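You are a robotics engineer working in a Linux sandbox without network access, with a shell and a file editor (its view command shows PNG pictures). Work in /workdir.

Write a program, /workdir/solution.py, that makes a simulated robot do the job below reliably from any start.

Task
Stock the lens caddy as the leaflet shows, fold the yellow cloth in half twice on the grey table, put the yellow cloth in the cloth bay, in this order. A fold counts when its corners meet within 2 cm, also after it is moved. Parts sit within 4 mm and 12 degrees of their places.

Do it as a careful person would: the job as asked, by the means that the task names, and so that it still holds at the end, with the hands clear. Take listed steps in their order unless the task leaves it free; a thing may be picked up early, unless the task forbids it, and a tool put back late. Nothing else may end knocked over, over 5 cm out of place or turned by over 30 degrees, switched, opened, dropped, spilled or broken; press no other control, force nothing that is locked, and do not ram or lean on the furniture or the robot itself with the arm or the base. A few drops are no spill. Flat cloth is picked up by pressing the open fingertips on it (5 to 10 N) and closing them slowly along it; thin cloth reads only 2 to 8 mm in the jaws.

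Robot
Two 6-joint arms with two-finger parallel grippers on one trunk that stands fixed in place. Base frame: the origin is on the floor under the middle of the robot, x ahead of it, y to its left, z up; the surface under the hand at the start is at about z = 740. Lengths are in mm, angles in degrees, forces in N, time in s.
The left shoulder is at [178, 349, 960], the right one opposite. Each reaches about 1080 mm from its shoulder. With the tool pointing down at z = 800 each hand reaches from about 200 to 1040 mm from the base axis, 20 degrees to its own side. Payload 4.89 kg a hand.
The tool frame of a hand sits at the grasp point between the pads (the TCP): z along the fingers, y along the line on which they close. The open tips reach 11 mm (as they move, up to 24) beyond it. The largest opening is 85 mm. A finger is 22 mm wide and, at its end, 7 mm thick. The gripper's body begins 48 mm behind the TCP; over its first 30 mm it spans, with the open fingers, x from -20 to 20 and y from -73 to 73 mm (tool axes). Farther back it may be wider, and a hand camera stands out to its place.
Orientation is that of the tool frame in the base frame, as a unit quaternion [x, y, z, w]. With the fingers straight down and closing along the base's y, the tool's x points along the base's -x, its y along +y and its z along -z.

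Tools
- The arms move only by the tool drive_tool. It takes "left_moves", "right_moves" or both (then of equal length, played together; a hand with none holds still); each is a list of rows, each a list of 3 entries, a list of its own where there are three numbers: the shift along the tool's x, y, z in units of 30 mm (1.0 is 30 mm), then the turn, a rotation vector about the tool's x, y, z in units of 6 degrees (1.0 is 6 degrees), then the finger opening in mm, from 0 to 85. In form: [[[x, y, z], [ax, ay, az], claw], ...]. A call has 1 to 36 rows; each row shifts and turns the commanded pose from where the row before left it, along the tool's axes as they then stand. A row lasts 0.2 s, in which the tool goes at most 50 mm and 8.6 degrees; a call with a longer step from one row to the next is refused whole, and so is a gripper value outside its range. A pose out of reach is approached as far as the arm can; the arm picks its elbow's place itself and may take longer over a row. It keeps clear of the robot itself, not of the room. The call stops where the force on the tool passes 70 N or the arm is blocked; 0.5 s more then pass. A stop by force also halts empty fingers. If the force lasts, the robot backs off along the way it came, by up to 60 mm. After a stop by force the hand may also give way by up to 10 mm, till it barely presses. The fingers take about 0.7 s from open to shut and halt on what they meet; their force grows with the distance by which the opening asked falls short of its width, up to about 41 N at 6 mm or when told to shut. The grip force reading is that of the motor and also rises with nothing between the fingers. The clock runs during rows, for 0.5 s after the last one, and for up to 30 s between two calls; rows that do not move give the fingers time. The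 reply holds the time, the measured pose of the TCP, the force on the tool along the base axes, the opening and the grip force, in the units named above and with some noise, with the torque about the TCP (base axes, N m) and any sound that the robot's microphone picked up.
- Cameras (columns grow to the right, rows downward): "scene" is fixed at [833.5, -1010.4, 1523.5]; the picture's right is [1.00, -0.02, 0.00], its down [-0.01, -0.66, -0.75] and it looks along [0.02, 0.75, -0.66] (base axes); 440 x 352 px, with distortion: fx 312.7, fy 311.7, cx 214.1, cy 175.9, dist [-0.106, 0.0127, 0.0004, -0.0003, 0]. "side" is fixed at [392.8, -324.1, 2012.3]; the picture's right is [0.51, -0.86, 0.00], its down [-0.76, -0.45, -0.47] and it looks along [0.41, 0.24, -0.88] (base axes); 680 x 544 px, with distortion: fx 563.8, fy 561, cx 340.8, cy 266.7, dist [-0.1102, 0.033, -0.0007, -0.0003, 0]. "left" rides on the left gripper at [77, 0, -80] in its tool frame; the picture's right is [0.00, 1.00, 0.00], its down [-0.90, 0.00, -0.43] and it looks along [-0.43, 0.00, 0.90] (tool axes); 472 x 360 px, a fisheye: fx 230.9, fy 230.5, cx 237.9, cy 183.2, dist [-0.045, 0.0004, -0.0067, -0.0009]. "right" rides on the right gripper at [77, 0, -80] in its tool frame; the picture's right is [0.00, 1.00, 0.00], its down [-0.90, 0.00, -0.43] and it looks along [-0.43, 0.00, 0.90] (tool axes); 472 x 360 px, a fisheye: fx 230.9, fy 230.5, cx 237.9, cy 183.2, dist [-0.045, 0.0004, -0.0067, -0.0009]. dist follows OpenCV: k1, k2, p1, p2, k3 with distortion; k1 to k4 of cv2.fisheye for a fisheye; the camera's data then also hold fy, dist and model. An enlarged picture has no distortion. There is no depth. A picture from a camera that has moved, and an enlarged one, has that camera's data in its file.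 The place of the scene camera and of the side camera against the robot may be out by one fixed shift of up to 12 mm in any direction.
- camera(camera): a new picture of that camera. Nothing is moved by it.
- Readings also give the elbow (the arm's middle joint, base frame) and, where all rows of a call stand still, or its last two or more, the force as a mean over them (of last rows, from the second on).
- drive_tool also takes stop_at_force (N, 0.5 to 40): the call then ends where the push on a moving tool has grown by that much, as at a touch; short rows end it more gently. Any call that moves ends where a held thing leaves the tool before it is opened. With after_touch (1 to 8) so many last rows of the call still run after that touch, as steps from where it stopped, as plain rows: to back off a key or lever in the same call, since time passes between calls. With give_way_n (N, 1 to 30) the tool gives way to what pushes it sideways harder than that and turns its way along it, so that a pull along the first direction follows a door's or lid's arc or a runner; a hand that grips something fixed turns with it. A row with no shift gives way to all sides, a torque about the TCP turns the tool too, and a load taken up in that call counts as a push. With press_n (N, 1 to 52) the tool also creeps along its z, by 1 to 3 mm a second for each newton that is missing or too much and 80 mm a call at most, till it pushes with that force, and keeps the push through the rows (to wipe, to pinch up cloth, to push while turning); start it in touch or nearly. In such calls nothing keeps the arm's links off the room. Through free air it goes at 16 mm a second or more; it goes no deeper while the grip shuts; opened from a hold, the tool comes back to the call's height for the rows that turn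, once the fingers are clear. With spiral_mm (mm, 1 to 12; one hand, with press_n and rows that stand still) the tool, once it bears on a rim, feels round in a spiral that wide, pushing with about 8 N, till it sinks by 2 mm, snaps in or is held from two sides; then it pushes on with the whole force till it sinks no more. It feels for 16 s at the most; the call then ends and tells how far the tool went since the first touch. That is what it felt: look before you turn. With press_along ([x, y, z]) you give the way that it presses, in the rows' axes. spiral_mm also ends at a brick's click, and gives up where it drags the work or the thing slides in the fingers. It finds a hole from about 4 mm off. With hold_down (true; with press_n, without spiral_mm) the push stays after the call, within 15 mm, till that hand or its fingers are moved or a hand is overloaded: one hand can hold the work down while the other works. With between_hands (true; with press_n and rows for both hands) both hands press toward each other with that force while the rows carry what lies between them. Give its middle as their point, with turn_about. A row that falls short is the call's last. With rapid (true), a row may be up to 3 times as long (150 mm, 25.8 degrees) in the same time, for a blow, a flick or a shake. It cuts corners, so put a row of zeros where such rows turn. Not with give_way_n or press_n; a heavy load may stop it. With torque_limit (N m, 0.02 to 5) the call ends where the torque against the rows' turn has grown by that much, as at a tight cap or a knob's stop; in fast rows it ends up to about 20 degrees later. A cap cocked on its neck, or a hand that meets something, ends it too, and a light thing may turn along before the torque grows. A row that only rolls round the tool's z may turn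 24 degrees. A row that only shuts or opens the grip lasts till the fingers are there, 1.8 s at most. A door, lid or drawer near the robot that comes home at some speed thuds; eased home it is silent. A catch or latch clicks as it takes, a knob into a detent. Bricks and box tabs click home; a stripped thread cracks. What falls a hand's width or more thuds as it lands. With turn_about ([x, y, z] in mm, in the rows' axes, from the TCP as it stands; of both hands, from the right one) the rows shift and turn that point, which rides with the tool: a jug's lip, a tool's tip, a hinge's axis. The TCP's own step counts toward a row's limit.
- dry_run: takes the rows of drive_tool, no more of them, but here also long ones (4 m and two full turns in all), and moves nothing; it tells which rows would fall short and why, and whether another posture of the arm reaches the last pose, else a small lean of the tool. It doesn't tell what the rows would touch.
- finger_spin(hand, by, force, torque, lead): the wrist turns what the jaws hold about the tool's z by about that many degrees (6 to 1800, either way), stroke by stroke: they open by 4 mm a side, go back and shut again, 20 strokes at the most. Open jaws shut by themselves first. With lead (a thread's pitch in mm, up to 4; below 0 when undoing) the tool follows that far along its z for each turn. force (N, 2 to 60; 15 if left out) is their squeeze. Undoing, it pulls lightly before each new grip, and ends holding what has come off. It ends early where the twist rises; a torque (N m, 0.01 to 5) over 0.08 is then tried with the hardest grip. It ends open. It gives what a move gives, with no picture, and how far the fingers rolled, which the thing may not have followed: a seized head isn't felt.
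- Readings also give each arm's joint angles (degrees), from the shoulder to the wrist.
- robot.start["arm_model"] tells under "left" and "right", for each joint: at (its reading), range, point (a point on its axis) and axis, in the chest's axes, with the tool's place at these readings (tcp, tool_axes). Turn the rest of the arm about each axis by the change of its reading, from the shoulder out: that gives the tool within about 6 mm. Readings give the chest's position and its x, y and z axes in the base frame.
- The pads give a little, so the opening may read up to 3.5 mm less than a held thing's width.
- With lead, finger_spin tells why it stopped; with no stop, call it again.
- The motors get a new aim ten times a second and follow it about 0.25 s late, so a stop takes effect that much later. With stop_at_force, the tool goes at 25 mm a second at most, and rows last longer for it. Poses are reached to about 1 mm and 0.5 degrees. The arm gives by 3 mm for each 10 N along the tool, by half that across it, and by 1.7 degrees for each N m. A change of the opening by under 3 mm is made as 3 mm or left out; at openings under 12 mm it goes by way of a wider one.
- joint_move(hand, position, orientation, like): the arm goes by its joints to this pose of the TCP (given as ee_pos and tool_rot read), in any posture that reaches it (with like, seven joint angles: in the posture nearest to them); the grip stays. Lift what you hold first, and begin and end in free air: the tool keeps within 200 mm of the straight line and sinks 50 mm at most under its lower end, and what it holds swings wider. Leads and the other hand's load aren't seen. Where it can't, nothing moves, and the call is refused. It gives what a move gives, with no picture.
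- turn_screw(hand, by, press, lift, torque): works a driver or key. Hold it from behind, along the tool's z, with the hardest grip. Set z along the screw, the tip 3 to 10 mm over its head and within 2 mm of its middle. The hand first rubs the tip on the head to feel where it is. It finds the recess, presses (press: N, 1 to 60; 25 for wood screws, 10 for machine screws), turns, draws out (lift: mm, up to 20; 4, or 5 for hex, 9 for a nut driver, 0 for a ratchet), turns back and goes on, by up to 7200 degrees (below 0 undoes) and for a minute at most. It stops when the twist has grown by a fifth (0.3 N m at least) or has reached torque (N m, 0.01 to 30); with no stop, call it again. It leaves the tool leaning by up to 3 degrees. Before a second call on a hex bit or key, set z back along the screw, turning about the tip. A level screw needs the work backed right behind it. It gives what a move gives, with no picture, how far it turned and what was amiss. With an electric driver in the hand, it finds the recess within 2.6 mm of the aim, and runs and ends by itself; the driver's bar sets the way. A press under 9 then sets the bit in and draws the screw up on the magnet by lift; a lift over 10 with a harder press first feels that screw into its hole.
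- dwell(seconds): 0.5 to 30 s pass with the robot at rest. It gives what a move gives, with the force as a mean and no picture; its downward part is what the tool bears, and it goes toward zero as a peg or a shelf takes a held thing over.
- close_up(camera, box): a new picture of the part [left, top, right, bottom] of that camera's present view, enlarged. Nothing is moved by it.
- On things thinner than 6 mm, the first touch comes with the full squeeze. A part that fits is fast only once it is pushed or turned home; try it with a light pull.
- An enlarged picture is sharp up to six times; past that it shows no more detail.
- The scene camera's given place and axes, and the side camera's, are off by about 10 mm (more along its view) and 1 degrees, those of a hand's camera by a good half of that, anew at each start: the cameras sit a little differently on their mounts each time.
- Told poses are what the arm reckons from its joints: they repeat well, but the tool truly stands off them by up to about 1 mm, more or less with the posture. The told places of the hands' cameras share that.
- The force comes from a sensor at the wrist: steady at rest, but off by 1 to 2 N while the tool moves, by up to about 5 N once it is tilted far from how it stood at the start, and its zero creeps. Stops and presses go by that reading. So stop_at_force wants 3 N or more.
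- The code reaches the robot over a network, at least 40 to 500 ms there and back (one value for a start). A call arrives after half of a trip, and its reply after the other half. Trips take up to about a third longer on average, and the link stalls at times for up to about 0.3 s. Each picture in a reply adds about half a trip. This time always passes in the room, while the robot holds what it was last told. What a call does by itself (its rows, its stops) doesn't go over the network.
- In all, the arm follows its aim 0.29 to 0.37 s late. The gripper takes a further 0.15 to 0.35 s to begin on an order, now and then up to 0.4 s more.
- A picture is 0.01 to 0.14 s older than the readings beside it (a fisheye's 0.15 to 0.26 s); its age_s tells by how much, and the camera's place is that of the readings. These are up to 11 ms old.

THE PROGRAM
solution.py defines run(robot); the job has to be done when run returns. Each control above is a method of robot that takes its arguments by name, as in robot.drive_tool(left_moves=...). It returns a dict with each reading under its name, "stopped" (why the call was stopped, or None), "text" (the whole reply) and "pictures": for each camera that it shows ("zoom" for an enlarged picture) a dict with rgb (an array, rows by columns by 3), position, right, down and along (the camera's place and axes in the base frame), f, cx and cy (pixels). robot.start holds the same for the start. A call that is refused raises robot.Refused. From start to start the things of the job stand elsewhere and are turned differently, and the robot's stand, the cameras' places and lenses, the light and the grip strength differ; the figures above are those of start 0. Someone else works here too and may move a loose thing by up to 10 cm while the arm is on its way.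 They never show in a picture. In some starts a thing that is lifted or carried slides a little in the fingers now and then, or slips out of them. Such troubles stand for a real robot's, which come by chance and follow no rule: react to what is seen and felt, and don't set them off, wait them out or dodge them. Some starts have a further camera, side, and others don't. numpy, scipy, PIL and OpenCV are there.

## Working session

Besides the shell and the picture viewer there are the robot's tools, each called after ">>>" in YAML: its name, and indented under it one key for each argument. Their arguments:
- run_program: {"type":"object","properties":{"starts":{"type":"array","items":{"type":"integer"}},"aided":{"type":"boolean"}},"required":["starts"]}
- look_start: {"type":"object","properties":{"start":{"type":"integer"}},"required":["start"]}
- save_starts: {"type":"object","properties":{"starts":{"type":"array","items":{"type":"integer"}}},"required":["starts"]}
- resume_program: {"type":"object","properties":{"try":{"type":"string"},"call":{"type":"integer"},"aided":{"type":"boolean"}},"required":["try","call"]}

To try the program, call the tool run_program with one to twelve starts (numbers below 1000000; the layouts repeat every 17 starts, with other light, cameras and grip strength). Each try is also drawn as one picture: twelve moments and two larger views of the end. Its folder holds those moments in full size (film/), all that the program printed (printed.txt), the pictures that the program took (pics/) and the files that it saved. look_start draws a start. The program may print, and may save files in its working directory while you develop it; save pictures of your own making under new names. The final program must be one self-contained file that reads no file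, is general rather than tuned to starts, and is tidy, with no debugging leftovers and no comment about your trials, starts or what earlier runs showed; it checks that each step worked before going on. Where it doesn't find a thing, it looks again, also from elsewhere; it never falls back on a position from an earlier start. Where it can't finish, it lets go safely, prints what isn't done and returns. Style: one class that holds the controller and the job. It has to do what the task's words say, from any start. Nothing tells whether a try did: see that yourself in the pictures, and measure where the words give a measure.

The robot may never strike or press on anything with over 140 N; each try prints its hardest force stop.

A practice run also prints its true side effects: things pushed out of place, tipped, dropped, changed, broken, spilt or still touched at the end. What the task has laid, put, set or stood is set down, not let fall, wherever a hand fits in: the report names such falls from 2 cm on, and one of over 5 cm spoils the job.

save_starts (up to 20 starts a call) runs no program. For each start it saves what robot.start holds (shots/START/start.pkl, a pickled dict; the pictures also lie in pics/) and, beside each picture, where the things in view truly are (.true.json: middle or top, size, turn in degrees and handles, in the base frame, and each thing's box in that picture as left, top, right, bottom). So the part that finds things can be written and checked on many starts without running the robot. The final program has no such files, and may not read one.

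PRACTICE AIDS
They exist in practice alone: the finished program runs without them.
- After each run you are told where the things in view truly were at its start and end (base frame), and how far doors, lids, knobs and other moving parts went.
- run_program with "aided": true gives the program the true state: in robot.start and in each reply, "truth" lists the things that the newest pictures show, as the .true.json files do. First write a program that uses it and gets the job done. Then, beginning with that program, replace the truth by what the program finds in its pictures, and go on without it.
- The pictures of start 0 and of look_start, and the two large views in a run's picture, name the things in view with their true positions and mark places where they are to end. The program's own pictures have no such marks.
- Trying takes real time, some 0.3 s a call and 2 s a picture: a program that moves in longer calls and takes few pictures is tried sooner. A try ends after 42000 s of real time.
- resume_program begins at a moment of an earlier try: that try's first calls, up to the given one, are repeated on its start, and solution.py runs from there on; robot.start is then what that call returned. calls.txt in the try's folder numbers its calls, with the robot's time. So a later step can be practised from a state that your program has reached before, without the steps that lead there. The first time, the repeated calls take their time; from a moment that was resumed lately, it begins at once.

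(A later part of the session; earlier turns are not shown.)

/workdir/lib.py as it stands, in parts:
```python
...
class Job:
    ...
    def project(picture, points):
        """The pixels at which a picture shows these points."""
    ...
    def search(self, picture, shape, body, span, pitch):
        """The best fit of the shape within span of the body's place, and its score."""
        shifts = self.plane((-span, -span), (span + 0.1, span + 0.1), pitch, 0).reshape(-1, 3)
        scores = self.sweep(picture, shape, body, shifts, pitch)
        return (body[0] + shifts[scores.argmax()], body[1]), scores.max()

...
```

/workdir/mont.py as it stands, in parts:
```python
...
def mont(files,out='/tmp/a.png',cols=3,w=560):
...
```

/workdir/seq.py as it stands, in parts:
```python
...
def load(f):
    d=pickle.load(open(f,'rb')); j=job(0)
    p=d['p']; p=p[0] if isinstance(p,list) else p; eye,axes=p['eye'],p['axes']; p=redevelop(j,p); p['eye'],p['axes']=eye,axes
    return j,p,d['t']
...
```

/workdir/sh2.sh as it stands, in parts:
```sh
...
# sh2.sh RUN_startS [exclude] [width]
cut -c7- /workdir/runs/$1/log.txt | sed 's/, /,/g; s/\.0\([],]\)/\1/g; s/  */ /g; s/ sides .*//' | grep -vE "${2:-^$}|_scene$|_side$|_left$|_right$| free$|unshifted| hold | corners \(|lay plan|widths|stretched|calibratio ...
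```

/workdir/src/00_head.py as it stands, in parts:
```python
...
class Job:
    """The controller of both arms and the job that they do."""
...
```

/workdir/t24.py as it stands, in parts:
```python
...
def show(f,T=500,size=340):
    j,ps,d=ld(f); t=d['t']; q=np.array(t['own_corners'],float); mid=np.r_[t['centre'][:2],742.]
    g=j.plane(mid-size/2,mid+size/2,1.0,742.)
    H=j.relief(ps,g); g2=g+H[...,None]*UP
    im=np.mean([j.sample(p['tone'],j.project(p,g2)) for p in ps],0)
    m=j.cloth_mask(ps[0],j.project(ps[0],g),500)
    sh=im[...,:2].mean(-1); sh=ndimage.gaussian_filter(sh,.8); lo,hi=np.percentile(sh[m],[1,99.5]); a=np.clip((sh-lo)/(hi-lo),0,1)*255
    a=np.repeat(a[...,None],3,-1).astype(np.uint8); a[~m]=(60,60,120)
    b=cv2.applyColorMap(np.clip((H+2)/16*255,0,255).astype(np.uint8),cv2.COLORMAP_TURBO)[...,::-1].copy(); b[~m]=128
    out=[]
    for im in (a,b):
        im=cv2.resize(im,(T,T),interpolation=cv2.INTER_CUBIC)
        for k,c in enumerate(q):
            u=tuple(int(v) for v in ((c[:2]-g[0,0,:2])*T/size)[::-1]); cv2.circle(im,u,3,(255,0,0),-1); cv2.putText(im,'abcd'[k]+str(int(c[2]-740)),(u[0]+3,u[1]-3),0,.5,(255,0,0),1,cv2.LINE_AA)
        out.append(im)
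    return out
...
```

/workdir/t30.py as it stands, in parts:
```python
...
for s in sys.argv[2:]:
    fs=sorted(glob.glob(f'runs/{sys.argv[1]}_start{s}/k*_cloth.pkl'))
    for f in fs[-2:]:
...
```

```bash
cd /workdir && for s in 60 61 62 63 64 65 66 70 71; do echo "== $s"; awk '/STEP fold/{f=1} f' runs/046_start$s/log.txt | cut -c7- | sed 's/, /,/g; s/\.0\([],]\)/\1/g; s/  */ /g; s/ sides .*//' | grep -E 'STEP|PAIRS (folds|placed|DONE)|free corners|misfit|GIVE|clamped|in bay| stop ' | cut -d' ' -f3- | sed 's/\[-*[0-9.]*,-*[0-9.]*,-*[0-9.]*\]//g' | cut -c1-130; done
```

```text
== 60
c351 STEP fold 5 0.85
c361 clamped 0 left 1.60 31.70  right 1.60 32.40 
c365 free corners 0 blunt [29,6] shifts [[13.8,-16.8],[0.4,0.9]] err [] []
c365 PAIRS placed ab 239 cd 235 | ad 174 bc 198 | ac 314 bd 288
c365 GIVE UP 1.60 1.60
c382 PAIRS folds 0 ab 246 cd 247 | ad 250 bc 255 | ac 357 bd 348
c382 STEP offer 6 1.03
c390 stop stopped in row 4 (right hand): the held thing left the tool; the commanded pose is now the measured one
c398 PAIRS folds 0 ab 246 cd 248 | ad 249 bc 256 | ac 357 bd 348
c398 STEP fold 7 1.02
c408 clamped 0 left 1.60 18.40  right 1.60 31.70 
c412 free corners 0 blunt [9,5] shifts [[8.2,-6.9],[11.1,-1.9]] err [] []
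c415 free corners 0 blunt [6,3] shifts [[-0.9,0.9],[-0.6,-0.1]] err [] []
c416 PAIRS placed ab 247 cd 239 | ad 25 bc 28 | ac 247 bd 242
c427 PAIRS folds 1 ab 247 cd 244 | ad 12 bc 6 | ac 247 bd 244
c427 misfit [129.8,260.3] 2.97 0.52 [0,3.3,6.8,9.9]
c427 STEP offer 8 0.52
c435 stop stopped in row 4 (right hand): the held thing left the tool; the commanded pose is now the measured one
c443 PAIRS folds 1 ab 246 cd 247 | ad 14 bc 6 | ac 246 bd 247
c443 misfit [129.7,258.5] 2.82 0.52 [0.2,2.9,6.6,9.4]
c443 STEP fold 9 0.52
c459 clamped 1 left 1.90 31.40  right 2.40 8.30 
c466 free corners 1 blunt [4,5] shifts [[-4.8,-5.1],[-0.8,-4.9]] err [,] [,]
c469 free corners 1 blunt [4,4] shifts [[0.1,0.9],[0.2,-0.9]] err [,] [,]
c473 PAIRS placed ab 24 cd 29 | ad 1 bc 4 | ac 28 bd 25
c487 PAIRS folds 2 ab 5 cd 12 | ad 9 bc 1 | ac 5 bd 11
c487 misfit [130.8,131.5] 1.04 0.27 [3.5,5.8,12.2,12.8]
c487 STEP offer 9 0.27
c496 stop stopped in row 3 (right hand): the held thing left the tool; the commanded pose is now the measured one
c503 PAIRS folds 2 ab 5 cd 13 | ad 10 bc 2 | ac 5 bd 11
c503 misfit [131,131] 0.49 0.27 [0,4.3,10.3,11.2]
c503 STEP stow 9 0.27
c518 clamped 2 left 3.10 31.40 
c527 PAIRS placed ab 6 cd 24 | ad 21 bc 2 | ac 8 bd 23
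c539 PAIRS folds 2 ab 4 cd 17 | ad 15 bc 1 | ac 6 bd 17
c539 in bay [-58.1,-65.6] [73.3,66.4]
c539 misfit [130.2,132] 1.96 0.27 [2,4.7,11.4,12.2]
c539 PAIRS DONE ab 4 cd 17 | ad 15 bc 1 | ac 6 bd 17
== 61
c427 STEP fold 8 0.98
c437 clamped 0 left 1.60 20.20  right 1.60 20.10 
c441 free corners 0 blunt [4,3] shifts [[14.2,-3.2],[19.9,-7.6]] err [] []
c441 PAIRS placed ab 193 cd 196 | ad 252 bc 243 | ac 312 bd 317
c441 GIVE UP 1.60 1.60
PAIRS folds 0 ab 253 cd 252 | ad 256 bc 249 | ac 357 bd 357
STEP offer 9 1.03
stop stopped in row 4 (right hand): the held thing left the tool; the commanded pose is now the measured one
PAIRS folds 0 ab 249 cd 247 | ad 254 bc 250 | ac 355 bd 351
STEP offer 9 0.99
stop stopped in row 3 (right hand): the held thing left the tool; the commanded pose is now the measured one
PAIRS folds 0 ab 242 cd 236 | ad 252 bc 249 | ac 350 bd 342
STEP offer 9 0.94
stop stopped in row 1 (right hand): the held thing left the tool; the commanded pose is now the measured one
PAIRS folds 0 ab 232 cd 224 | ad 252 bc 249 | ac 342 bd 335
STEP shake_out 9 0.89
stop stopped in row 7 (right hand): the force on the tool changed by as much as was asked; the commanded pose now l
PAIRS folds 0 ab 249 cd 239 | ad 255 bc 241 | ac 345 bd 350
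STEP offer 9 0.99
stop stopped in row 4 (right hand): the held thing left the tool; the commanded pose is now the measured one
PAIRS folds 0 ab 246 cd 237 | ad 252 bc 237 | ac 343 bd 344
STEP offer 9 0.93
stop stopped in row 4 (right hand): the held thing left the tool; the commanded pose is now the measured one
PAIRS folds 0 ab 238 cd 225 | ad 253 bc 237 | ac 337 bd 336
STEP offer 9 0.89
stop stopped in row 4 (right hand): the held thing left the tool; the commanded pose is now the measured one
== 62
STEP fold 9 0.91
clamped 0 left 1.50 26.70  right 1.50 11.80 
free corners 0 blunt [7,1] shifts [[-0.9,-4.3],[2.7,-6.6]] err [] []
free corners 0 blunt [8,1] shifts [[1,-0.3],[0.1,0.1]] err [] []
PAIRS placed ab 245 cd 237 | ad 22 bc 28 | ac 245 bd 239
PAIRS folds 1 ab 245 cd 241 | ad 9 bc 5 | ac 248 bd 238
misfit [129.7,257.1] 4.20 0.51 [1.3,4.2,8.5,10.5]
STEP offer 9 0.51
stop stopped in row 4 (right hand): the held thing left the tool; the commanded pose is now the measured one
PAIRS folds 1 ab 246 cd 243 | ad 10 bc 4 | ac 250 bd 239
misfit [129.6,258.5] 4.74 0.51 [0.2,3.4,7.3,9.8]
STEP fold 9 0.51
clamped 1 left 1.90 27.00  right 2.20 8.60 
free corners 1 blunt [6,1] shifts [[-9.8,0.8],[-9.6,-4.3]] err [,] [,]
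free corners 1 blunt [5,5] shifts [[-1.9,0.9],[3.1,0.1]] err [,] [,]
PAIRS placed ab 19 cd 24 | ad 6 bc 8 | ac 25 bd 17
== 63
c448 STEP fold 9 1.00
c458 clamped 0 left 1.60 38.70  right 1.60 39.10 
c462 free corners 0 blunt [8,1] shifts [[-4.9,-6.1],[-8.9,6.1]] err [] []
c465 free corners 0 blunt [7,0] shifts [[0.1,0.7],[1.4,-0.2]] err [] []
c466 PAIRS placed ab 22 cd 23 | ad 242 bc 249 | ac 246 bd 247
c477 PAIRS folds 1 ab 6 cd 4 | ad 243 bc 250 | ac 247 bd 246
c477 misfit [128.9,262.9] 4.14 0.52 [1.1,2.8,6.6,10.4]
c477 STEP offer 9 0.52
c486 stop stopped in row 3 (right hand): the held thing left the tool; the commanded pose is now the measured one
c493 PAIRS folds 1 ab 12 cd 4 | ad 242 bc 252 | ac 246 bd 248
c493 misfit [129.6,264.4] 5.54 0.51 [-1.2,0.7,4.3,8.6]
c493 STEP fold 9 0.51
c509 clamped 1 left 2.10 20.50  right 2.30 11.20 
c516 free corners 1 blunt [10,2] shifts [[0.5,-5.7],[7.1,-5.9]] err [,] [,]
free corners 1 blunt [6,3] shifts [[4.6,1.4],[2.1,0.1]] err [,] [,]
PAIRS placed ab 5 cd 7 | ad 23 bc 29 | ac 26 bd 26
PAIRS folds 2 ab 11 cd 5 | ad 5 bc 13 | ac 3 bd 12
misfit [128.9,130.1] 0.51 0.27 [4.1,7.1,10.1,11.2]
STEP offer 9 0.27
stop stopped in row 3 (right hand): the held thing left the tool; the commanded pose is now the measured one
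PAIRS folds 2 ab 12 cd 7 | ad 6 bc 18 | ac 6 bd 15
misfit [129.4,130] 0.88 0.27 [2.6,6.4,9.7,10.4]
STEP stow 9 0.27
clamped 2 left 3.20 13.10 
GIVE UP 3.20
PAIRS folds 2 ab 10 cd 6 | ad 5 bc 15 | ac 5 bd 13
misfit [102.4,129] 1.30 0.21 [1.8,9.9,27.3,37.5]
STEP shake_out 9 0.21
PAIRS folds 0 ab 11 cd 40 | ad 115 bc 86 | ac 84 bd 117
STEP shake_out 9 0.30
stop stopped in row 7 (right hand): the force on the tool changed by as much as was asked; the commanded pose now l
stop stopped in row 2 (left hand): the force on the tool changed by as much as was asked; the commanded pose now li
== 64
c374 STEP fold 4 0.90
c384 clamped 0 left 1.50 29.70  right 1.50 29.80 
c388 free corners 0 blunt [8,8] shifts [[5.1,0.9],[9.2,5.2]] err [] []
c391 free corners 0 blunt [6,7] shifts [[-2.6,1.1],[2.9,-0.4]] err [] []
c392 PAIRS placed ab 25 cd 24 | ad 248 bc 241 | ac 245 bd 247
c403 PAIRS folds 1 ab 2 cd 13 | ad 249 bc 246 | ac 246 bd 249
c403 misfit [130.6,260.8] 4.04 0.52 [0,0,0,6.6]
c403 STEP offer 5 0.52
c411 stop stopped in row 4 (right hand): the held thing left the tool; the commanded pose is now the measured one
c419 PAIRS folds 1 ab 4 cd 13 | ad 245 bc 243 | ac 241 bd 247
c419 misfit [131.1,264.4] 5.68 0.52 [-0,0,6.2,10.4]
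c419 STEP fold 6 0.52
c435 clamped 1 left 2.40 12.90  right 2.40 10.30 
c442 free corners 1 blunt [9,7] shifts [[-13.4,-23.6],[5.2,-25.9]] err [,] [,]
c445 free corners 1 blunt [4,6] shifts [[8.6,2.4],[-0.9,-0.9]] err [,] [,]
c449 PAIRS placed ab 4 cd 16 | ad 30 bc 29 | ac 27 bd 30
c463 PAIRS folds 2 ab 2 cd 16 | ad 18 bc 3 | ac 2 bd 16
c463 misfit [130.6,133.9] 2.07 0.27 [0,5.1,11.1,12.7]
c463 STEP offer 7 0.27
c472 stop stopped in row 3 (right hand): the held thing left the tool; the commanded pose is now the measured one
c479 PAIRS folds 2 ab 4 cd 17 | ad 18 bc 11 | ac 7 bd 17
c479 misfit [132,133.9] 2.51 0.27 [1.8,5.1,8.9,9.8]
c479 STEP stow 8 0.27
c494 clamped 2 left 3.20 19.60 
c503 PAIRS placed ab 6 cd 17 | ad 18 bc 10 | ac 5 bd 16
c515 PAIRS folds 2 ab 4 cd 15 | ad 16 bc 5 | ac 1 bd 15
c515 in bay [-71.1,-62.5] [60.7,68.9]
c515 misfit [131.3,131.4] 1.80 0.27 [4.1,6.7,12.6,13.9]
c515 PAIRS DONE ab 4 cd 15 | ad 16 bc 5 | ac 1 bd 15
== 65
c445 STEP fold 4 0.98
c455 clamped 0 left 1.50 28.50  right 1.50 27.80 
c459 free corners 0 blunt [2,3] shifts [[-1.9,7.9],[-1.9,7.1]] err [] []
c462 free corners 0 blunt [1,3] shifts [[-6.7,2.1],[3.1,1.1]] err [] []
c463 PAIRS placed ab 26 cd 24 | ad 250 bc 243 | ac 249 bd 246
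c474 PAIRS folds 1 ab 3 cd 10 | ad 250 bc 247 | ac 250 bd 246
c474 misfit [130.4,260.6] 3.71 0.52 [0.6,2.8,8.8,12.9]
c474 STEP offer 5 0.52
c482 stop stopped in row 4 (right hand): the held thing left the tool; the commanded pose is now the measured one
c490 PAIRS folds 1 ab 5 cd 10 | ad 247 bc 244 | ac 247 bd 244
c490 misfit [130.9,259.5] 4.41 0.52 [-0.1,2.3,7.4,9.8]
c490 STEP fold 6 0.52
c506 clamped 1 left 2.00 27.60  right 2.00 28.70 
free corners 1 blunt [12,8] shifts [[-14.1,-24.4],[5.1,-17.9]] err [,] [,]
free corners 1 blunt [9,6] shifts [[10.4,1.1],[-1.1,-0.6]] err [,] [,]
PAIRS placed ab 3 cd 12 | ad 27 bc 28 | ac 28 bd 26
PAIRS folds 2 ab 5 cd 11 | ad 17 bc 5 | ac 6 bd 14
misfit [131.4,132.1] 0.93 0.27 [1.9,4.3,9.9,11]
STEP offer 7 0.27
stop stopped in row 3 (right hand): the held thing left the tool; the commanded pose is now the measured one
PAIRS folds 2 ab 5 cd 12 | ad 18 bc 10 | ac 8 bd 15
misfit [132,132.4] 0.88 0.28 [2.6,5,9.6,10.6]
STEP stow 8 0.28
clamped 2 left 3.50 10.30 
PAIRS placed ab 7 cd 10 | ad 19 bc 11 | ac 9 bd 17
PAIRS folds 2 ab 5 cd 9 | ad 17 bc 8 | ac 8 bd 16
in bay [-59.5,-71.7] [82.3,72.5]
misfit [132.3,134.5] 2.88 0.27 [2,4.3,9.5,11.1]
PAIRS DONE ab 5 cd 9 | ad 17 bc 8 | ac 8 bd 16
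== 66
c444 STEP fold 8 0.77
c454 clamped 0 left 1.60 23.30  right 1.60 36.60 
c458 free corners 0 blunt [4,3] shifts [[13.4,-0.9],[14.1,0.1]] err [] []
c461 free corners 0 blunt [3,3] shifts [[-3.9,0.9],[3.1,0.2]] err [] []
c462 PAIRS placed ab 23 cd 20 | ad 242 bc 242 | ac 242 bd 244
c473 PAIRS folds 1 ab 4 cd 1 | ad 244 bc 248 | ac 245 bd 247
c473 misfit [129.4,265.3] 4.88 0.52 [0,3.4,10,14.4]
c473 STEP offer 9 0.52
c482 stop stopped in row 3 (right hand): the held thing left the tool; the commanded pose is now the measured one
c489 PAIRS folds 1 ab 8 cd 1 | ad 242 bc 248 | ac 243 bd 247
c489 misfit [129.4,264.9] 5.24 0.52 [0,0,5.5,10.8]
c489 STEP fold 9 0.52
clamped 1 left 2.40 14.30  right 2.00 36.90 
free corners 1 blunt [13,13] shifts [[-8,-22.2],[10.8,-20.5]] err [,] [,]
PAIRS placed ab 5 cd 15 | ad 192 bc 201 | ac 198 bd 195
GIVE UP 2.00 2.00
PAIRS folds 0 ab 12 cd 15 | ad 246 bc 252 | ac 242 bd 256
STEP shake_out 9 0.53
stop stopped in row 3 (left hand): the force on the tool changed by as much as was asked; the commanded pose now li
stop stopped in row 2 (right hand): the force on the tool changed by as much as was asked; the commanded pose now l
PAIRS folds 0 ab 11 cd 14 | ad 251 bc 251 | ac 240 bd 262
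STEP shake_out 9 0.52
stop stopped in row 5 (left hand): the force on the tool changed by as much as was asked; the commanded pose now li
== 70
c432 STEP fold 8 0.96
c442 clamped 0 left 1.60 34.00  right 1.60 33.60 
c446 free corners 0 blunt [5,7] shifts [[3.7,1.5],[5.5,5.7]] err [] []
c449 free corners 0 blunt [3,2] shifts [[-0.9,0.9],[-1.9,-0.9]] err [] []
c450 PAIRS placed ab 26 cd 25 | ad 247 bc 245 | ac 248 bd 246
c461 PAIRS folds 1 ab 1 cd 2 | ad 248 bc 250 | ac 250 bd 248
c461 misfit [128.9,262.3] 3.45 0.52 [-1.2,1,6.5,8.2]
c461 STEP offer 9 0.52
c469 stop stopped in row 4 (right hand): the held thing left the tool; the commanded pose is now the measured one
c477 PAIRS folds 1 ab 1 cd 13 | ad 244 bc 251 | ac 251 bd 244
c477 misfit [128.3,263.7] 3.57 0.52 [-0.2,2.2,7.1,8.8]
c477 STEP fold 9 0.52
c493 clamped 1 left 2.00 33.90  right 2.00 33.50 
c500 free corners 1 blunt [8,10] shifts [[4.8,17.5],[-7.4,18.6]] err [,] [,]
c503 free corners 1 blunt [5,6] shifts [[-1.1,0.6],[3.5,-1.3]] err [,] [,]
c507 PAIRS placed ab 6 cd 4 | ad 26 bc 29 | ac 29 bd 26
c521 PAIRS folds 2 ab 5 cd 3 | ad 9 bc 3 | ac 8 bd 3
c521 misfit [131.4,131.7] 1.04 0.27 [2.7,5.6,10.3,11.4]
c521 STEP offer 9 0.27
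c537 PAIRS folds 2 ab 8 cd 5 | ad 8 bc 9 | ac 9 bd 4
c537 misfit [131.8,132.7] 1.25 0.27 [3,5.2,10.6,12]
c537 STEP stow 9 0.27
c552 clamped 2 left 2.90 33.90 
PAIRS placed ab 171 cd 19 | ad 9 bc 165 | ac 20 bd 171
PAIRS folds 2 ab 174 cd 5 | ad 11 bc 172 | ac 14 bd 173
in bay [-139.3,-65] [55.5,70]
misfit [133.3,194.4] 16.13 0.33 [0,5.6,32.4,35.8]
STEP shake_out 9 0.33
PAIRS folds 0 ab 163 cd 190 | ad 141 bc 180 | ac 331 bd 39
STEP shake_out 9 0.42
stop stopped in row 5 (right hand): the force on the tool changed by as much as was asked; the commanded pose now l
stop stopped in row 2 (right hand): the force on the tool changed by as much as was asked; the commanded pose now l
PAIRS folds 0 ab 201 cd 233 | ad 112 bc 215 | ac 247 bd 281
STEP shake_out 9 0.76
stop stopped in row 5 (left hand): the force on the tool changed by as much as was asked; the commanded pose now li
== 71
c445 STEP fold 7 0.96
c455 clamped 0 left 2.10 12.20  right 1.60 32.70 
c459 free corners 0 blunt [3,8] shifts [[1.1,-10.2],[11.7,-2.3]] err [] []
c462 free corners 0 blunt [3,7] shifts [[4.1,-0.2],[-1.9,-0.9]] err [] []
c463 PAIRS placed ab 245 cd 243 | ad 24 bc 19 | ac 244 bd 245
c474 PAIRS folds 1 ab 246 cd 249 | ad 5 bc 3 | ac 247 bd 248
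c474 misfit [130.4,258.9] 3.11 0.52 [0.8,2.7,6.6,9]
c474 STEP offer 8 0.52
c482 stop stopped in row 4 (right hand): the held thing left the tool; the commanded pose is now the measured one
c490 PAIRS folds 1 ab 246 cd 251 | ad 5 bc 3 | ac 248 bd 249
c490 misfit [130.6,257.7] 2.66 0.52 [0,2.3,5.5,7.9]
c490 STEP fold 9 0.52
clamped 1 left 2.30 15.80  right 2.10 32.90 
free corners 1 blunt [7,10] shifts [[2.1,14.9],[-8.5,15.8]] err [,] [,]
free corners 1 blunt [6,4] shifts [[0.1,-0.1],[3.4,-1.1]] err [,] [,]
PAIRS placed ab 26 cd 29 | ad 8 bc 8 | ac 24 bd 30
PAIRS folds 2 ab 12 cd 11 | ad 3 bc 9 | ac 9 bd 13
misfit [130.8,131.6] 1.28 0.27 [3.6,6.4,11.2,13.6]
STEP offer 9 0.27
stop stopped in row 3 (right hand): the held thing left the tool; the commanded pose is now the measured one
PAIRS folds 2 ab 14 cd 19 | ad 4 bc 9 | ac 15 bd 17
misfit [130.8,131.3] 1.41 0.27 [0,0,8.9,10.2]
STEP stow 9 0.27
clamped 2 left 3.20 32.40 
PAIRS placed ab 8 cd 7 | ad 4 bc 10 | ac 4 bd 6
PAIRS folds 2 ab 13 cd 11 | ad 4 bc 10 | ac 7 bd 16
in bay [-80.1,-78.1] [66.2,65.4]
misfit [130.5,134.8] 2.72 0.27 [3.3,6.8,14.2,16]
PAIRS DONE ab 13 cd 11 | ad 4 bc 10 | ac 7 bd 16
```

```bash
cd /workdir && for s in 63 70; do echo "== $s"; awk '/STEP stow/{f=1} /STEP shake/{f=0} f' runs/046_start$s/log.txt | cut -c7- | sed 's/, /,/g; s/\.0\([],]\)/\1/g; s/  */ /g; s/ sides .*//' | grep -vE 'PAIRS|_scene$|_left$' | cut -c1-230; done; ls runs/046_start70/*.jpg | tail -22 | xargs -n1 basename | tr '\n' ' '; cat mont.py
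```

```text
== 63
1048.3 c553 STEP stow 9 0.27
1049.9 c554 SAVED
1056.4 c557 n136 caddy 0.65 [830.9,33.4,740] -145.58
1056.4 c557 stow 20.33 -29.89 [[-19.5,-220.5],[-17.4,-346.1]] [-83.8,-7.9,38.4] (array([881.86338239, 20.89123234,754. ]),np.float64(-145.58054616698666),-10)
1065.1 c560 unshifted left 0 1170
1068.9 c562 CL under [[534,-345,738],[533,-345,750],[534,-346,732],[531,-340,736]] 751.00 0.26
1071.7 c565 CL risen [[539,-344,761],[542,-345,767],[534,-344,758],[536,-339,762]] 767.00 0.26
1076.3 c568 CL shut [[536,-344,759],[536,-345,763],[532,-343,755],[535,-339,761]] 763.00 0.25
1076.3 c568 clamped 2 left 3.20 13.10 [0.7,-0.8,2.1]
1081.5 c571 CL hang [[600,-342,991],[603,-342,996],[598,-342,990],[599,-336,993]] 996.00 0.11
1081.5 c571 NO FACE STANCE ((array([754.00053043,-66.72207195,975. ]),np.float64(-145.58054616698666),-35),(array([754.00053043,-66.72207195,890. ]),np.float64(-145.58054616698666),-35))
1081.5 c571 GIVE UP 3.20
1081.5 c571 NO FACE STANCE ((array([ 549.1459193 ,-283.32052196,1110. ]),0,-30),)
1093.5 c575 CL opened [[744,-313,779],[754,-316,783],[742,-312,775],[743,-307,778]] 783.00 0.20
1096.2 c578 CL drawn [[750,-314,780],[760,-316,783],[747,-314,775],[749,-309,779]] 783.00 0.21
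1110.8 c587 CL STATE [[750,-314,780],[760,-316,783],[747,-314,775],[749,-309,779]] 783.00 0.21
1110.8 c587 misfit [102.4,129] 1.30 0.21 [1.8,9.9,27.3,37.5]
== 70
 960.7 c537 STEP stow 9 0.27
 962.4 c538 SAVED
 969.1 c541 n136 caddy 0.72 [815.4,150.9,740] -91.35
 969.1 c541 stow 10.00 14.77 [[-16.8,-18.7],[-19,-141.1]] [-90,-0,38] (array([868.78853519,114.60409092,754. ]),np.float64(88.65005160910977),-10)
 977.0 c544 unshifted left 0 1232
 980.7 c546 CL under [[482,-26,735],[487,-20,731],[484,-18,740],[486,-18,735]] 755.00 0.27
 983.4 c549 CL risen [[483,-27,755],[485,-22,750],[486,-19,756],[486,-19,751]] 767.00 0.26
 987.9 c552 CL shut [[481,-29,747],[485,-18,733],[488,-17,762],[483,-20,748]] 764.00 0.25
 987.9 c552 clamped 2 left 2.90 33.90 [3.3,0.1,-0.4]
 993.0 c555 CL hang [[550,-29,980],[535,-9,803],[563,-17,988],[547,-21,981]] 990.00 0.11
1000.6 c558 CL wall [[838,256,898],[811,255,746],[822,271,906],[830,251,896]] 909.00 0.11
1007.1 c561 CL placed [[833,100,757],[835,271,742],[819,109,769],[824,100,753]] 781.00 0.29
1009.4 c562 CL opened [[833,101,757],[835,271,742],[819,105,765],[824,100,754]] 782.00 0.29
1011.5 c565 CL drawn [[832,97,745],[835,271,742],[819,99,750],[821,98,745]] 782.00 0.31
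1020.5 c573 CL STATE [[832,97,745],[835,271,742],[819,99,750],[821,98,745]] 782.00 0.31
1020.5 c573 in bay [-139.3,-65] [55.5,70]
1020.5 c573 misfit [133.3,194.4] 16.13 0.33 [0,5.6,32.4,35.8]
n123_free.jpg n125_free.jpg n127_free.jpg n128_placed_left.jpg n129_placed_right.jpg n130_placed_scene.jpg n131_drawn_left.jpg n132_drawn_right.jpg n133_drawn_scene.jpg n136_caddy.jpg n137_risen_left.jpg n138_risen_scene.jpg n139_shut_left.jpg n140_shut_scene.jpg n141_hang_left.jpg n142_hang_scene.jpg n143_wall_left.jpg n144_wall_scene.jpg n145_placed_left.jpg n146_placed_scene.jpg n147_drawn_left.jpg n148_drawn_scene.jpg import sys,glob,cv2,numpy as np,os
def mont(files,out='/tmp/a.png',cols=3,w=560):
    ims=[]
    for f in files:
        im=cv2.imread(f); s=w/max(im.shape[:2]); im=cv2.resize(im,None,fx=s,fy=s,interpolation=cv2.INTER_CUBIC if s>1 else cv2.INTER_AREA)
        cv2.putText(im,os.path.basename(f)[:-4],(4,14),0,0.5,(0,0,255),1); ims.append(im)
    H=max(i.shape[0] for i in ims)
    ims=[cv2.copyMakeBorder(i,0,H-i.shape[0],0,w-i.shape[1],0) for i in ims]
    while len(ims)%cols: ims.append(ims[0]*0)
    cv2.imwrite(out,np.vstack([np.hstack(ims[i:i+cols]) for i in range(0,len(ims),cols)]))
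if __name__=='__main__':
    mont(sys.argv[3:],cols=int(sys.argv[1]),w=int(sys.argv[2]))
```

```bash
cd /workdir && python3 mont.py 4 420 runs/046_start70/n13[7-9]*.jpg runs/046_start70/n14[0-2]*.jpg runs/046_start70/n14[7-8]*.jpg
```

```text
(no output)
```

View /tmp/a.png

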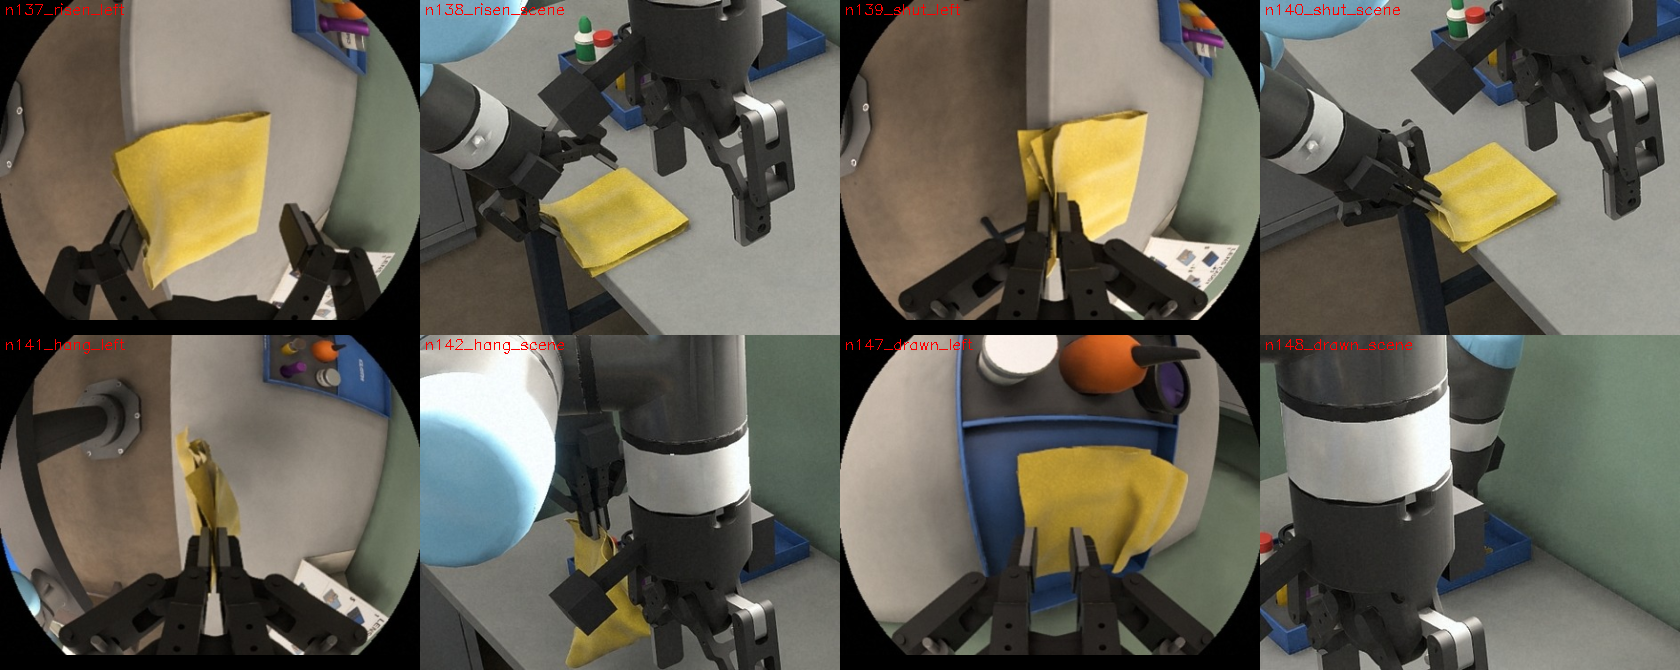

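```bash
cd /workdir && cat > t70.py <<'EOF'
import re,sys,json,numpy as np
# per fold/stow: corners relative to the bottom-most partner
run=sys.argv[1]
for s in sys.argv[2:]:
    L=open(f'runs/{run}_start{s}/log.txt').read().split('\n'); on=False; print('==',s)
    for l in L:
        m=re.search(r'STEP (\w+)',l)
        if m:
            on = on and m.group(1)!='shake_out' or m.group(1)=='fold'
            if on: print(' --',m.group(1))
        if not on: continue
        m=re.search(r' CL (\w+) (\[\[.*?\]\]) ([\d.]+)',l)
        if m and m.group(1) in ('STATE','placed','drawn','look','opened'):
            q=np.array(json.loads(m.group(2))); q[:,2]-=740
            print('  %-7s'%m.group(1),' '.join('%s(%d,%d,%d)'%(n,*p) for n,p in zip('abcd',q)))
EOF
python3 t70.py 046 60 64 65 71
```

```text
== 60
 -- fold
  look    a(648,-81,138) b(648,-320,135) c(492,-323,12) d(513,-89,27)
  placed  a(648,-81,138) b(648,-320,135) c(492,-323,12) d(513,-89,27)
  opened  a(702,-74,13) b(693,-314,27) c(451,-325,6) d(455,-78,15)
  drawn   a(705,-74,1) b(706,-320,2) c(451,-325,6) d(455,-78,15)
  STATE   a(705,-74,1) b(706,-320,2) c(451,-325,6) d(455,-78,15)
 -- offer
  STATE   a(686,-90,1) b(689,-336,2) c(433,-343,0) d(437,-95,13)
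 -- fold
  look    a(496,-98,1) b(501,-345,1) c(650,-340,136) d(648,-101,133)
  look    a(496,-98,1) b(501,-345,1) c(527,-343,67) d(521,-103,65)
  placed  a(494,-98,1) b(500,-345,1) c(510,-343,28) d(502,-104,24)
  opened  a(494,-98,1) b(501,-345,1) c(516,-343,28) d(508,-104,26)
  drawn   a(495,-98,1) b(501,-345,1) c(501,-345,7) d(496,-101,13)
  STATE   a(495,-98,1) b(501,-345,1) c(501,-345,7) d(496,-101,13)
 -- offer
  STATE   a(435,-223,-10) b(681,-234,1) c(681,-233,7) d(434,-223,4)
 -- fold
  look    a(649,-220,136) b(492,-230,3) c(491,-229,1) d(649,-219,136)
  look    a(515,-224,69) b(493,-230,3) c(492,-229,1) d(514,-222,70)
  placed  a(498,-226,29) b(492,-229,5) c(492,-229,1) d(497,-225,30)
  opened  a(500,-226,31) b(492,-229,5) c(492,-229,1) d(504,-223,36)
  drawn   a(487,-229,4) b(492,-230,2) c(492,-229,1) d(489,-227,13)
  STATE   a(487,-229,4) b(492,-230,2) c(492,-229,1) d(489,-227,13)
 -- offer
  STATE   a(433,-229,-1) b(438,-230,-2) c(438,-229,-4) d(434,-228,9)
 -- stow
  placed  a(745,92,30) b(744,90,24) c(745,90,22) d(751,74,39)
  opened  a(745,93,31) b(745,91,24) c(745,91,20) d(746,82,39)
  drawn   a(741,102,7) b(743,98,5) c(744,97,5) d(744,99,22)
  STATE   a(741,102,7) b(743,98,5) c(744,97,5) d(744,99,22)
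== 64
 -- fold
  look    a(593,104,1) b(747,100,135) c(748,-143,135) d(599,-141,1)
  look    a(591,105,1) b(616,104,66) c(624,-140,65) d(603,-140,1)
  placed  a(588,104,1) b(595,102,25) c(609,-139,25) d(610,-144,1)
  opened  a(589,105,1) b(596,101,27) c(610,-138,29) d(610,-144,1)
  drawn   a(588,105,1) b(590,105,3) c(596,-141,3) d(609,-144,1)
  STATE   a(588,105,1) b(590,105,3) c(596,-141,3) d(609,-144,1)
 -- offer
  STATE   a(535,-80,-7) b(533,-78,-3) c(776,-98,3) d(780,-85,1)
 -- fold
  look    a(748,-79,134) b(748,-76,137) c(595,-106,1) d(595,-91,5)
  look    a(620,-102,67) b(617,-100,70) c(594,-106,1) d(594,-91,5)
  placed  a(601,-105,27) b(599,-102,30) c(592,-105,1) d(590,-89,4)
  opened  a(604,-104,27) b(602,-102,30) c(592,-105,1) d(591,-89,5)
  drawn   a(593,-107,2) b(593,-105,4) c(592,-105,1) d(590,-89,3)
  STATE   a(593,-107,2) b(593,-105,4) c(592,-105,1) d(590,-89,3)
 -- offer
  STATE   a(533,-106,-2) b(533,-105,2) c(535,-104,-9) d(531,-88,-3)
 -- stow
  placed  a(988,178,24) b(986,181,29) c(986,174,21) d(970,179,27)
  opened  a(987,175,24) b(986,179,28) c(986,175,22) d(970,176,28)
  drawn   a(988,169,6) b(987,170,10) c(987,168,5) d(972,165,8)
  STATE   a(988,169,6) b(987,170,10) c(987,168,5) d(972,165,8)
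== 65
 -- fold
  look    a(585,33,1) b(747,23,134) c(748,-221,134) d(588,-216,1)
  look    a(578,34,1) b(607,30,65) c(613,-214,65) d(593,-215,1)
  placed  a(575,34,1) b(583,30,26) c(599,-213,25) d(598,-215,1)
  opened  a(575,34,1) b(585,31,27) c(599,-213,27) d(598,-215,1)
  drawn   a(575,34,1) b(576,31,2) c(588,-216,2) d(598,-215,1)
  STATE   a(575,34,1) b(576,31,2) c(588,-216,2) d(598,-215,1)
 -- offer
  STATE   a(533,-142,-7) b(536,-140,-3) c(780,-154,2) d(780,-144,1)
 -- fold
  look    a(748,-141,136) b(748,-139,135) c(595,-160,1) d(593,-148,6)
  look    a(618,-160,69) b(618,-157,69) c(595,-160,1) d(593,-148,6)
  placed  a(600,-163,28) b(599,-160,29) c(593,-160,1) d(592,-149,6)
  opened  a(602,-163,28) b(602,-160,30) c(593,-160,1) d(592,-149,6)
  drawn   a(593,-167,1) b(594,-164,5) c(593,-161,1) d(591,-150,2)
  STATE   a(593,-167,1) b(594,-164,5) c(593,-161,1) d(591,-150,2)
 -- offer
  STATE   a(532,-168,-1) b(533,-165,4) c(534,-161,-6) d(532,-150,-1)
 -- stow
  placed  a(812,206,30) b(814,199,33) c(821,206,27) d(831,204,31)
  opened  a(813,201,35) b(815,196,36) c(821,204,28) d(832,201,32)
  drawn   a(813,222,6) b(814,219,10) c(821,221,5) d(830,220,6)
  STATE   a(813,222,6) b(814,219,10) c(821,221,5) d(830,220,6)
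== 71
 -- fold
  look    a(596,-224,4) b(589,21,3) c(749,27,133) d(747,-217,137)
  look    a(593,-225,4) b(591,21,3) c(610,21,63) d(611,-222,68)
  placed  a(588,-224,4) b(591,21,5) c(597,20,23) d(592,-223,28)
  opened  a(588,-225,4) b(591,21,4) c(597,20,24) d(595,-224,28)
  drawn   a(587,-225,4) b(591,21,1) c(590,22,4) d(586,-227,9)
  STATE   a(587,-225,4) b(591,21,1) c(590,22,4) d(586,-227,9)
 -- offer
  STATE   a(537,-38,0) b(783,-27,1) c(785,-28,4) d(534,-37,4)
 -- fold
  look    a(748,-42,131) b(591,-29,2) c(593,-21,2) d(747,-43,138)
  look    a(620,-26,66) b(590,-29,2) c(593,-21,3) d(615,-27,71)
  placed  a(602,-25,25) b(589,-29,2) c(592,-21,3) d(597,-27,31)
  opened  a(605,-26,27) b(589,-29,2) c(593,-21,3) d(603,-29,35)
  drawn   a(595,-24,11) b(588,-29,2) c(592,-21,3) d(593,-25,14)
  STATE   a(595,-24,11) b(588,-29,2) c(592,-21,3) d(593,-25,14)
 -- offer
  STATE   a(534,-24,6) b(530,-30,-6) c(535,-22,-9) d(533,-25,10)
 -- stow
  placed  a(795,201,32) b(793,195,37) c(792,201,29) d(795,201,36)
  opened  a(792,200,35) b(792,193,40) c(792,202,28) d(795,200,40)
  drawn   a(778,201,13) b(768,193,8) c(775,201,6) d(779,201,17)
  STATE   a(778,201,13) b(768,193,8) c(775,201,6) d(779,201,17)
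```

```bash
cd /workdir && cat devlib.py; cat t24.py; cat > t71.py <<'EOF'
from devlib import *
import cv2,glob,sys
ims=[]
for s in sys.argv[2:]:
    s,_,i=s.partition(':'); f=sorted(glob.glob(f'runs/{sys.argv[1]}_start{s}/k*_cloth.pkl'))[int(i or -1)]
    d=pickle.load(open(f,'rb')); p=d['p'][0]; im=np.ascontiguousarray(p['rgb'][...,::-1])
    for n,q in zip('abcd',d['t']['own_corners']):
        u=Job.project(p,np.array(q,float)); cv2.circle(im,(int(u[0]),int(u[1])),3,(255,0,0),1); cv2.putText(im,n,(int(u[0])+4,int(u[1])),0,.4,(0,0,255),1)
    cv2.imwrite(f'/tmp/x{s}_{i}.jpg',im); ims.append(f'/tmp/x{s}_{i}.jpg')
from mont import mont; mont(ims,cols=4,w=450)
EOF
python3 t71.py 046 60 64 65 71 64:-5 65:-5 71:-5 60:-5
```

```text
import pickle,glob,sys
from lib import *
np.set_printoptions(precision=2,suppress=True,linewidth=200)
def job(s=0):
    class R: Refused=Exception
    r=R(); r.start=pickle.load(open(f'/workdir/shots/{s%17}/start.pkl','rb')); j=Job(r); j.note=lambda *a,**k:None; j.keep=lambda *a,**k:None; return j
def redevelop(j,pic,opening=85,mount=None):
    h=pic['hand']
    if mount is not None: j.mount[h]=np.array(mount)
    A=np.array([pic['right'],pic['down'],pic['along']]).T
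    A0=np.array([[0,1,0],[-.9031,0,-.4294],[-.4294,0,.9031]]).T
    R=Rotation.from_matrix(A@A0.T); p=pic['position']-R.apply(CAMERA_PLACE)
    y,pi,ro=(R*FINGERS_DOWN.inv()).as_euler('ZYX',degrees=True); j.skews[h]=[]
    return j.develop(h,{k:v for k,v in pic.items() if k not in ('eye','axes')},np.r_[p,y,-pi,ro],pic.get('opening',opening))
def draw(j,pic,shape,body,k=1):
    im=cv2.resize(pic['rgb'],None,fx=k,fy=k,interpolation=cv2.INTER_CUBIC); pts,_,_=shape(pic,body)
    for u in (j.project(pic,body[0]+body[1].apply(pts))+.5)*k-.5: cv2.circle(im,(int(u[0]*16),int(u[1]*16)),14,(255,0,255),-1,cv2.LINE_AA,4)
    return im
def grid(ims,cols,out='/tmp/a.png'):
    ims=list(ims); H=max(i.shape[0] for i in ims); W=max(i.shape[1] for i in ims)
    ims=[cv2.copyMakeBorder(np.ascontiguousarray(i),0,H-i.shape[0],0,W-i.shape[1],0) for i in ims]
    while len(ims)%cols: ims.append(ims[0]*0)
    cv2.imwrite(out,np.vstack([np.hstack(ims[i:i+cols]) for i in range(0,len(ims),cols)])[...,::-1])
from devlib import *
def ld(f):
    d=pickle.load(open(f,'rb')); j=job(0); ps=[]
    for p in d['p']:
        eye,axes=p['eye'],p['axes']; p=redevelop(j,p); p['eye'],p['axes']=eye,axes; ps.append(p)
    return j,ps,d
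def show(f,T=500,size=340):
    j,ps,d=ld(f); t=d['t']; q=np.array(t['own_corners'],float); mid=np.r_[t['centre'][:2],742.]
    g=j.plane(mid-size/2,mid+size/2,1.0,742.)
    H=j.relief(ps,g); g2=g+H[...,None]*UP
    im=np.mean([j.sample(p['tone'],j.project(p,g2)) for p in ps],0)
    m=j.cloth_mask(ps[0],j.project(ps[0],g),500)
    sh=im[...,:2].mean(-1); sh=ndimage.gaussian_filter(sh,.8); lo,hi=np.percentile(sh[m],[1,99.5]); a=np.clip((sh-lo)/(hi-lo),0,1)*255
    a=np.repeat(a[...,None],3,-1).astype(np.uint8); a[~m]=(60,60,120)
    b=cv2.applyColorMap(np.clip((H+2)/16*255,0,255).astype(np.uint8),cv2.COLORMAP_TURBO)[...,::-1].copy(); b[~m]=128
    out=[]
    for im in (a,b):
        im=cv2.resize(im,(T,T),interpolation=cv2.INTER_CUBIC)
        for k,c in enumerate(q):
            u=tuple(int(v) for v in ((c[:2]-g[0,0,:2])*T/size)[::-1]); cv2.circle(im,u,3,(255,0,0),-1); cv2.putText(im,'abcd'[k]+str(int(c[2]-740)),(u[0]+3,u[1]-3),0,.5,(255,0,0),1,cv2.LINE_AA)
        out.append(im)
    return out
if __name__=='__main__':
    ims=[]
    for a in sys.argv[3:]:
        r,i=a.split(':'); ims+=show(sorted(glob.glob(f'runs/{r}/k*_cloth.pkl'))[int(i)],int(sys.argv[2]))
    grid(ims,int(sys.argv[1]))
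```

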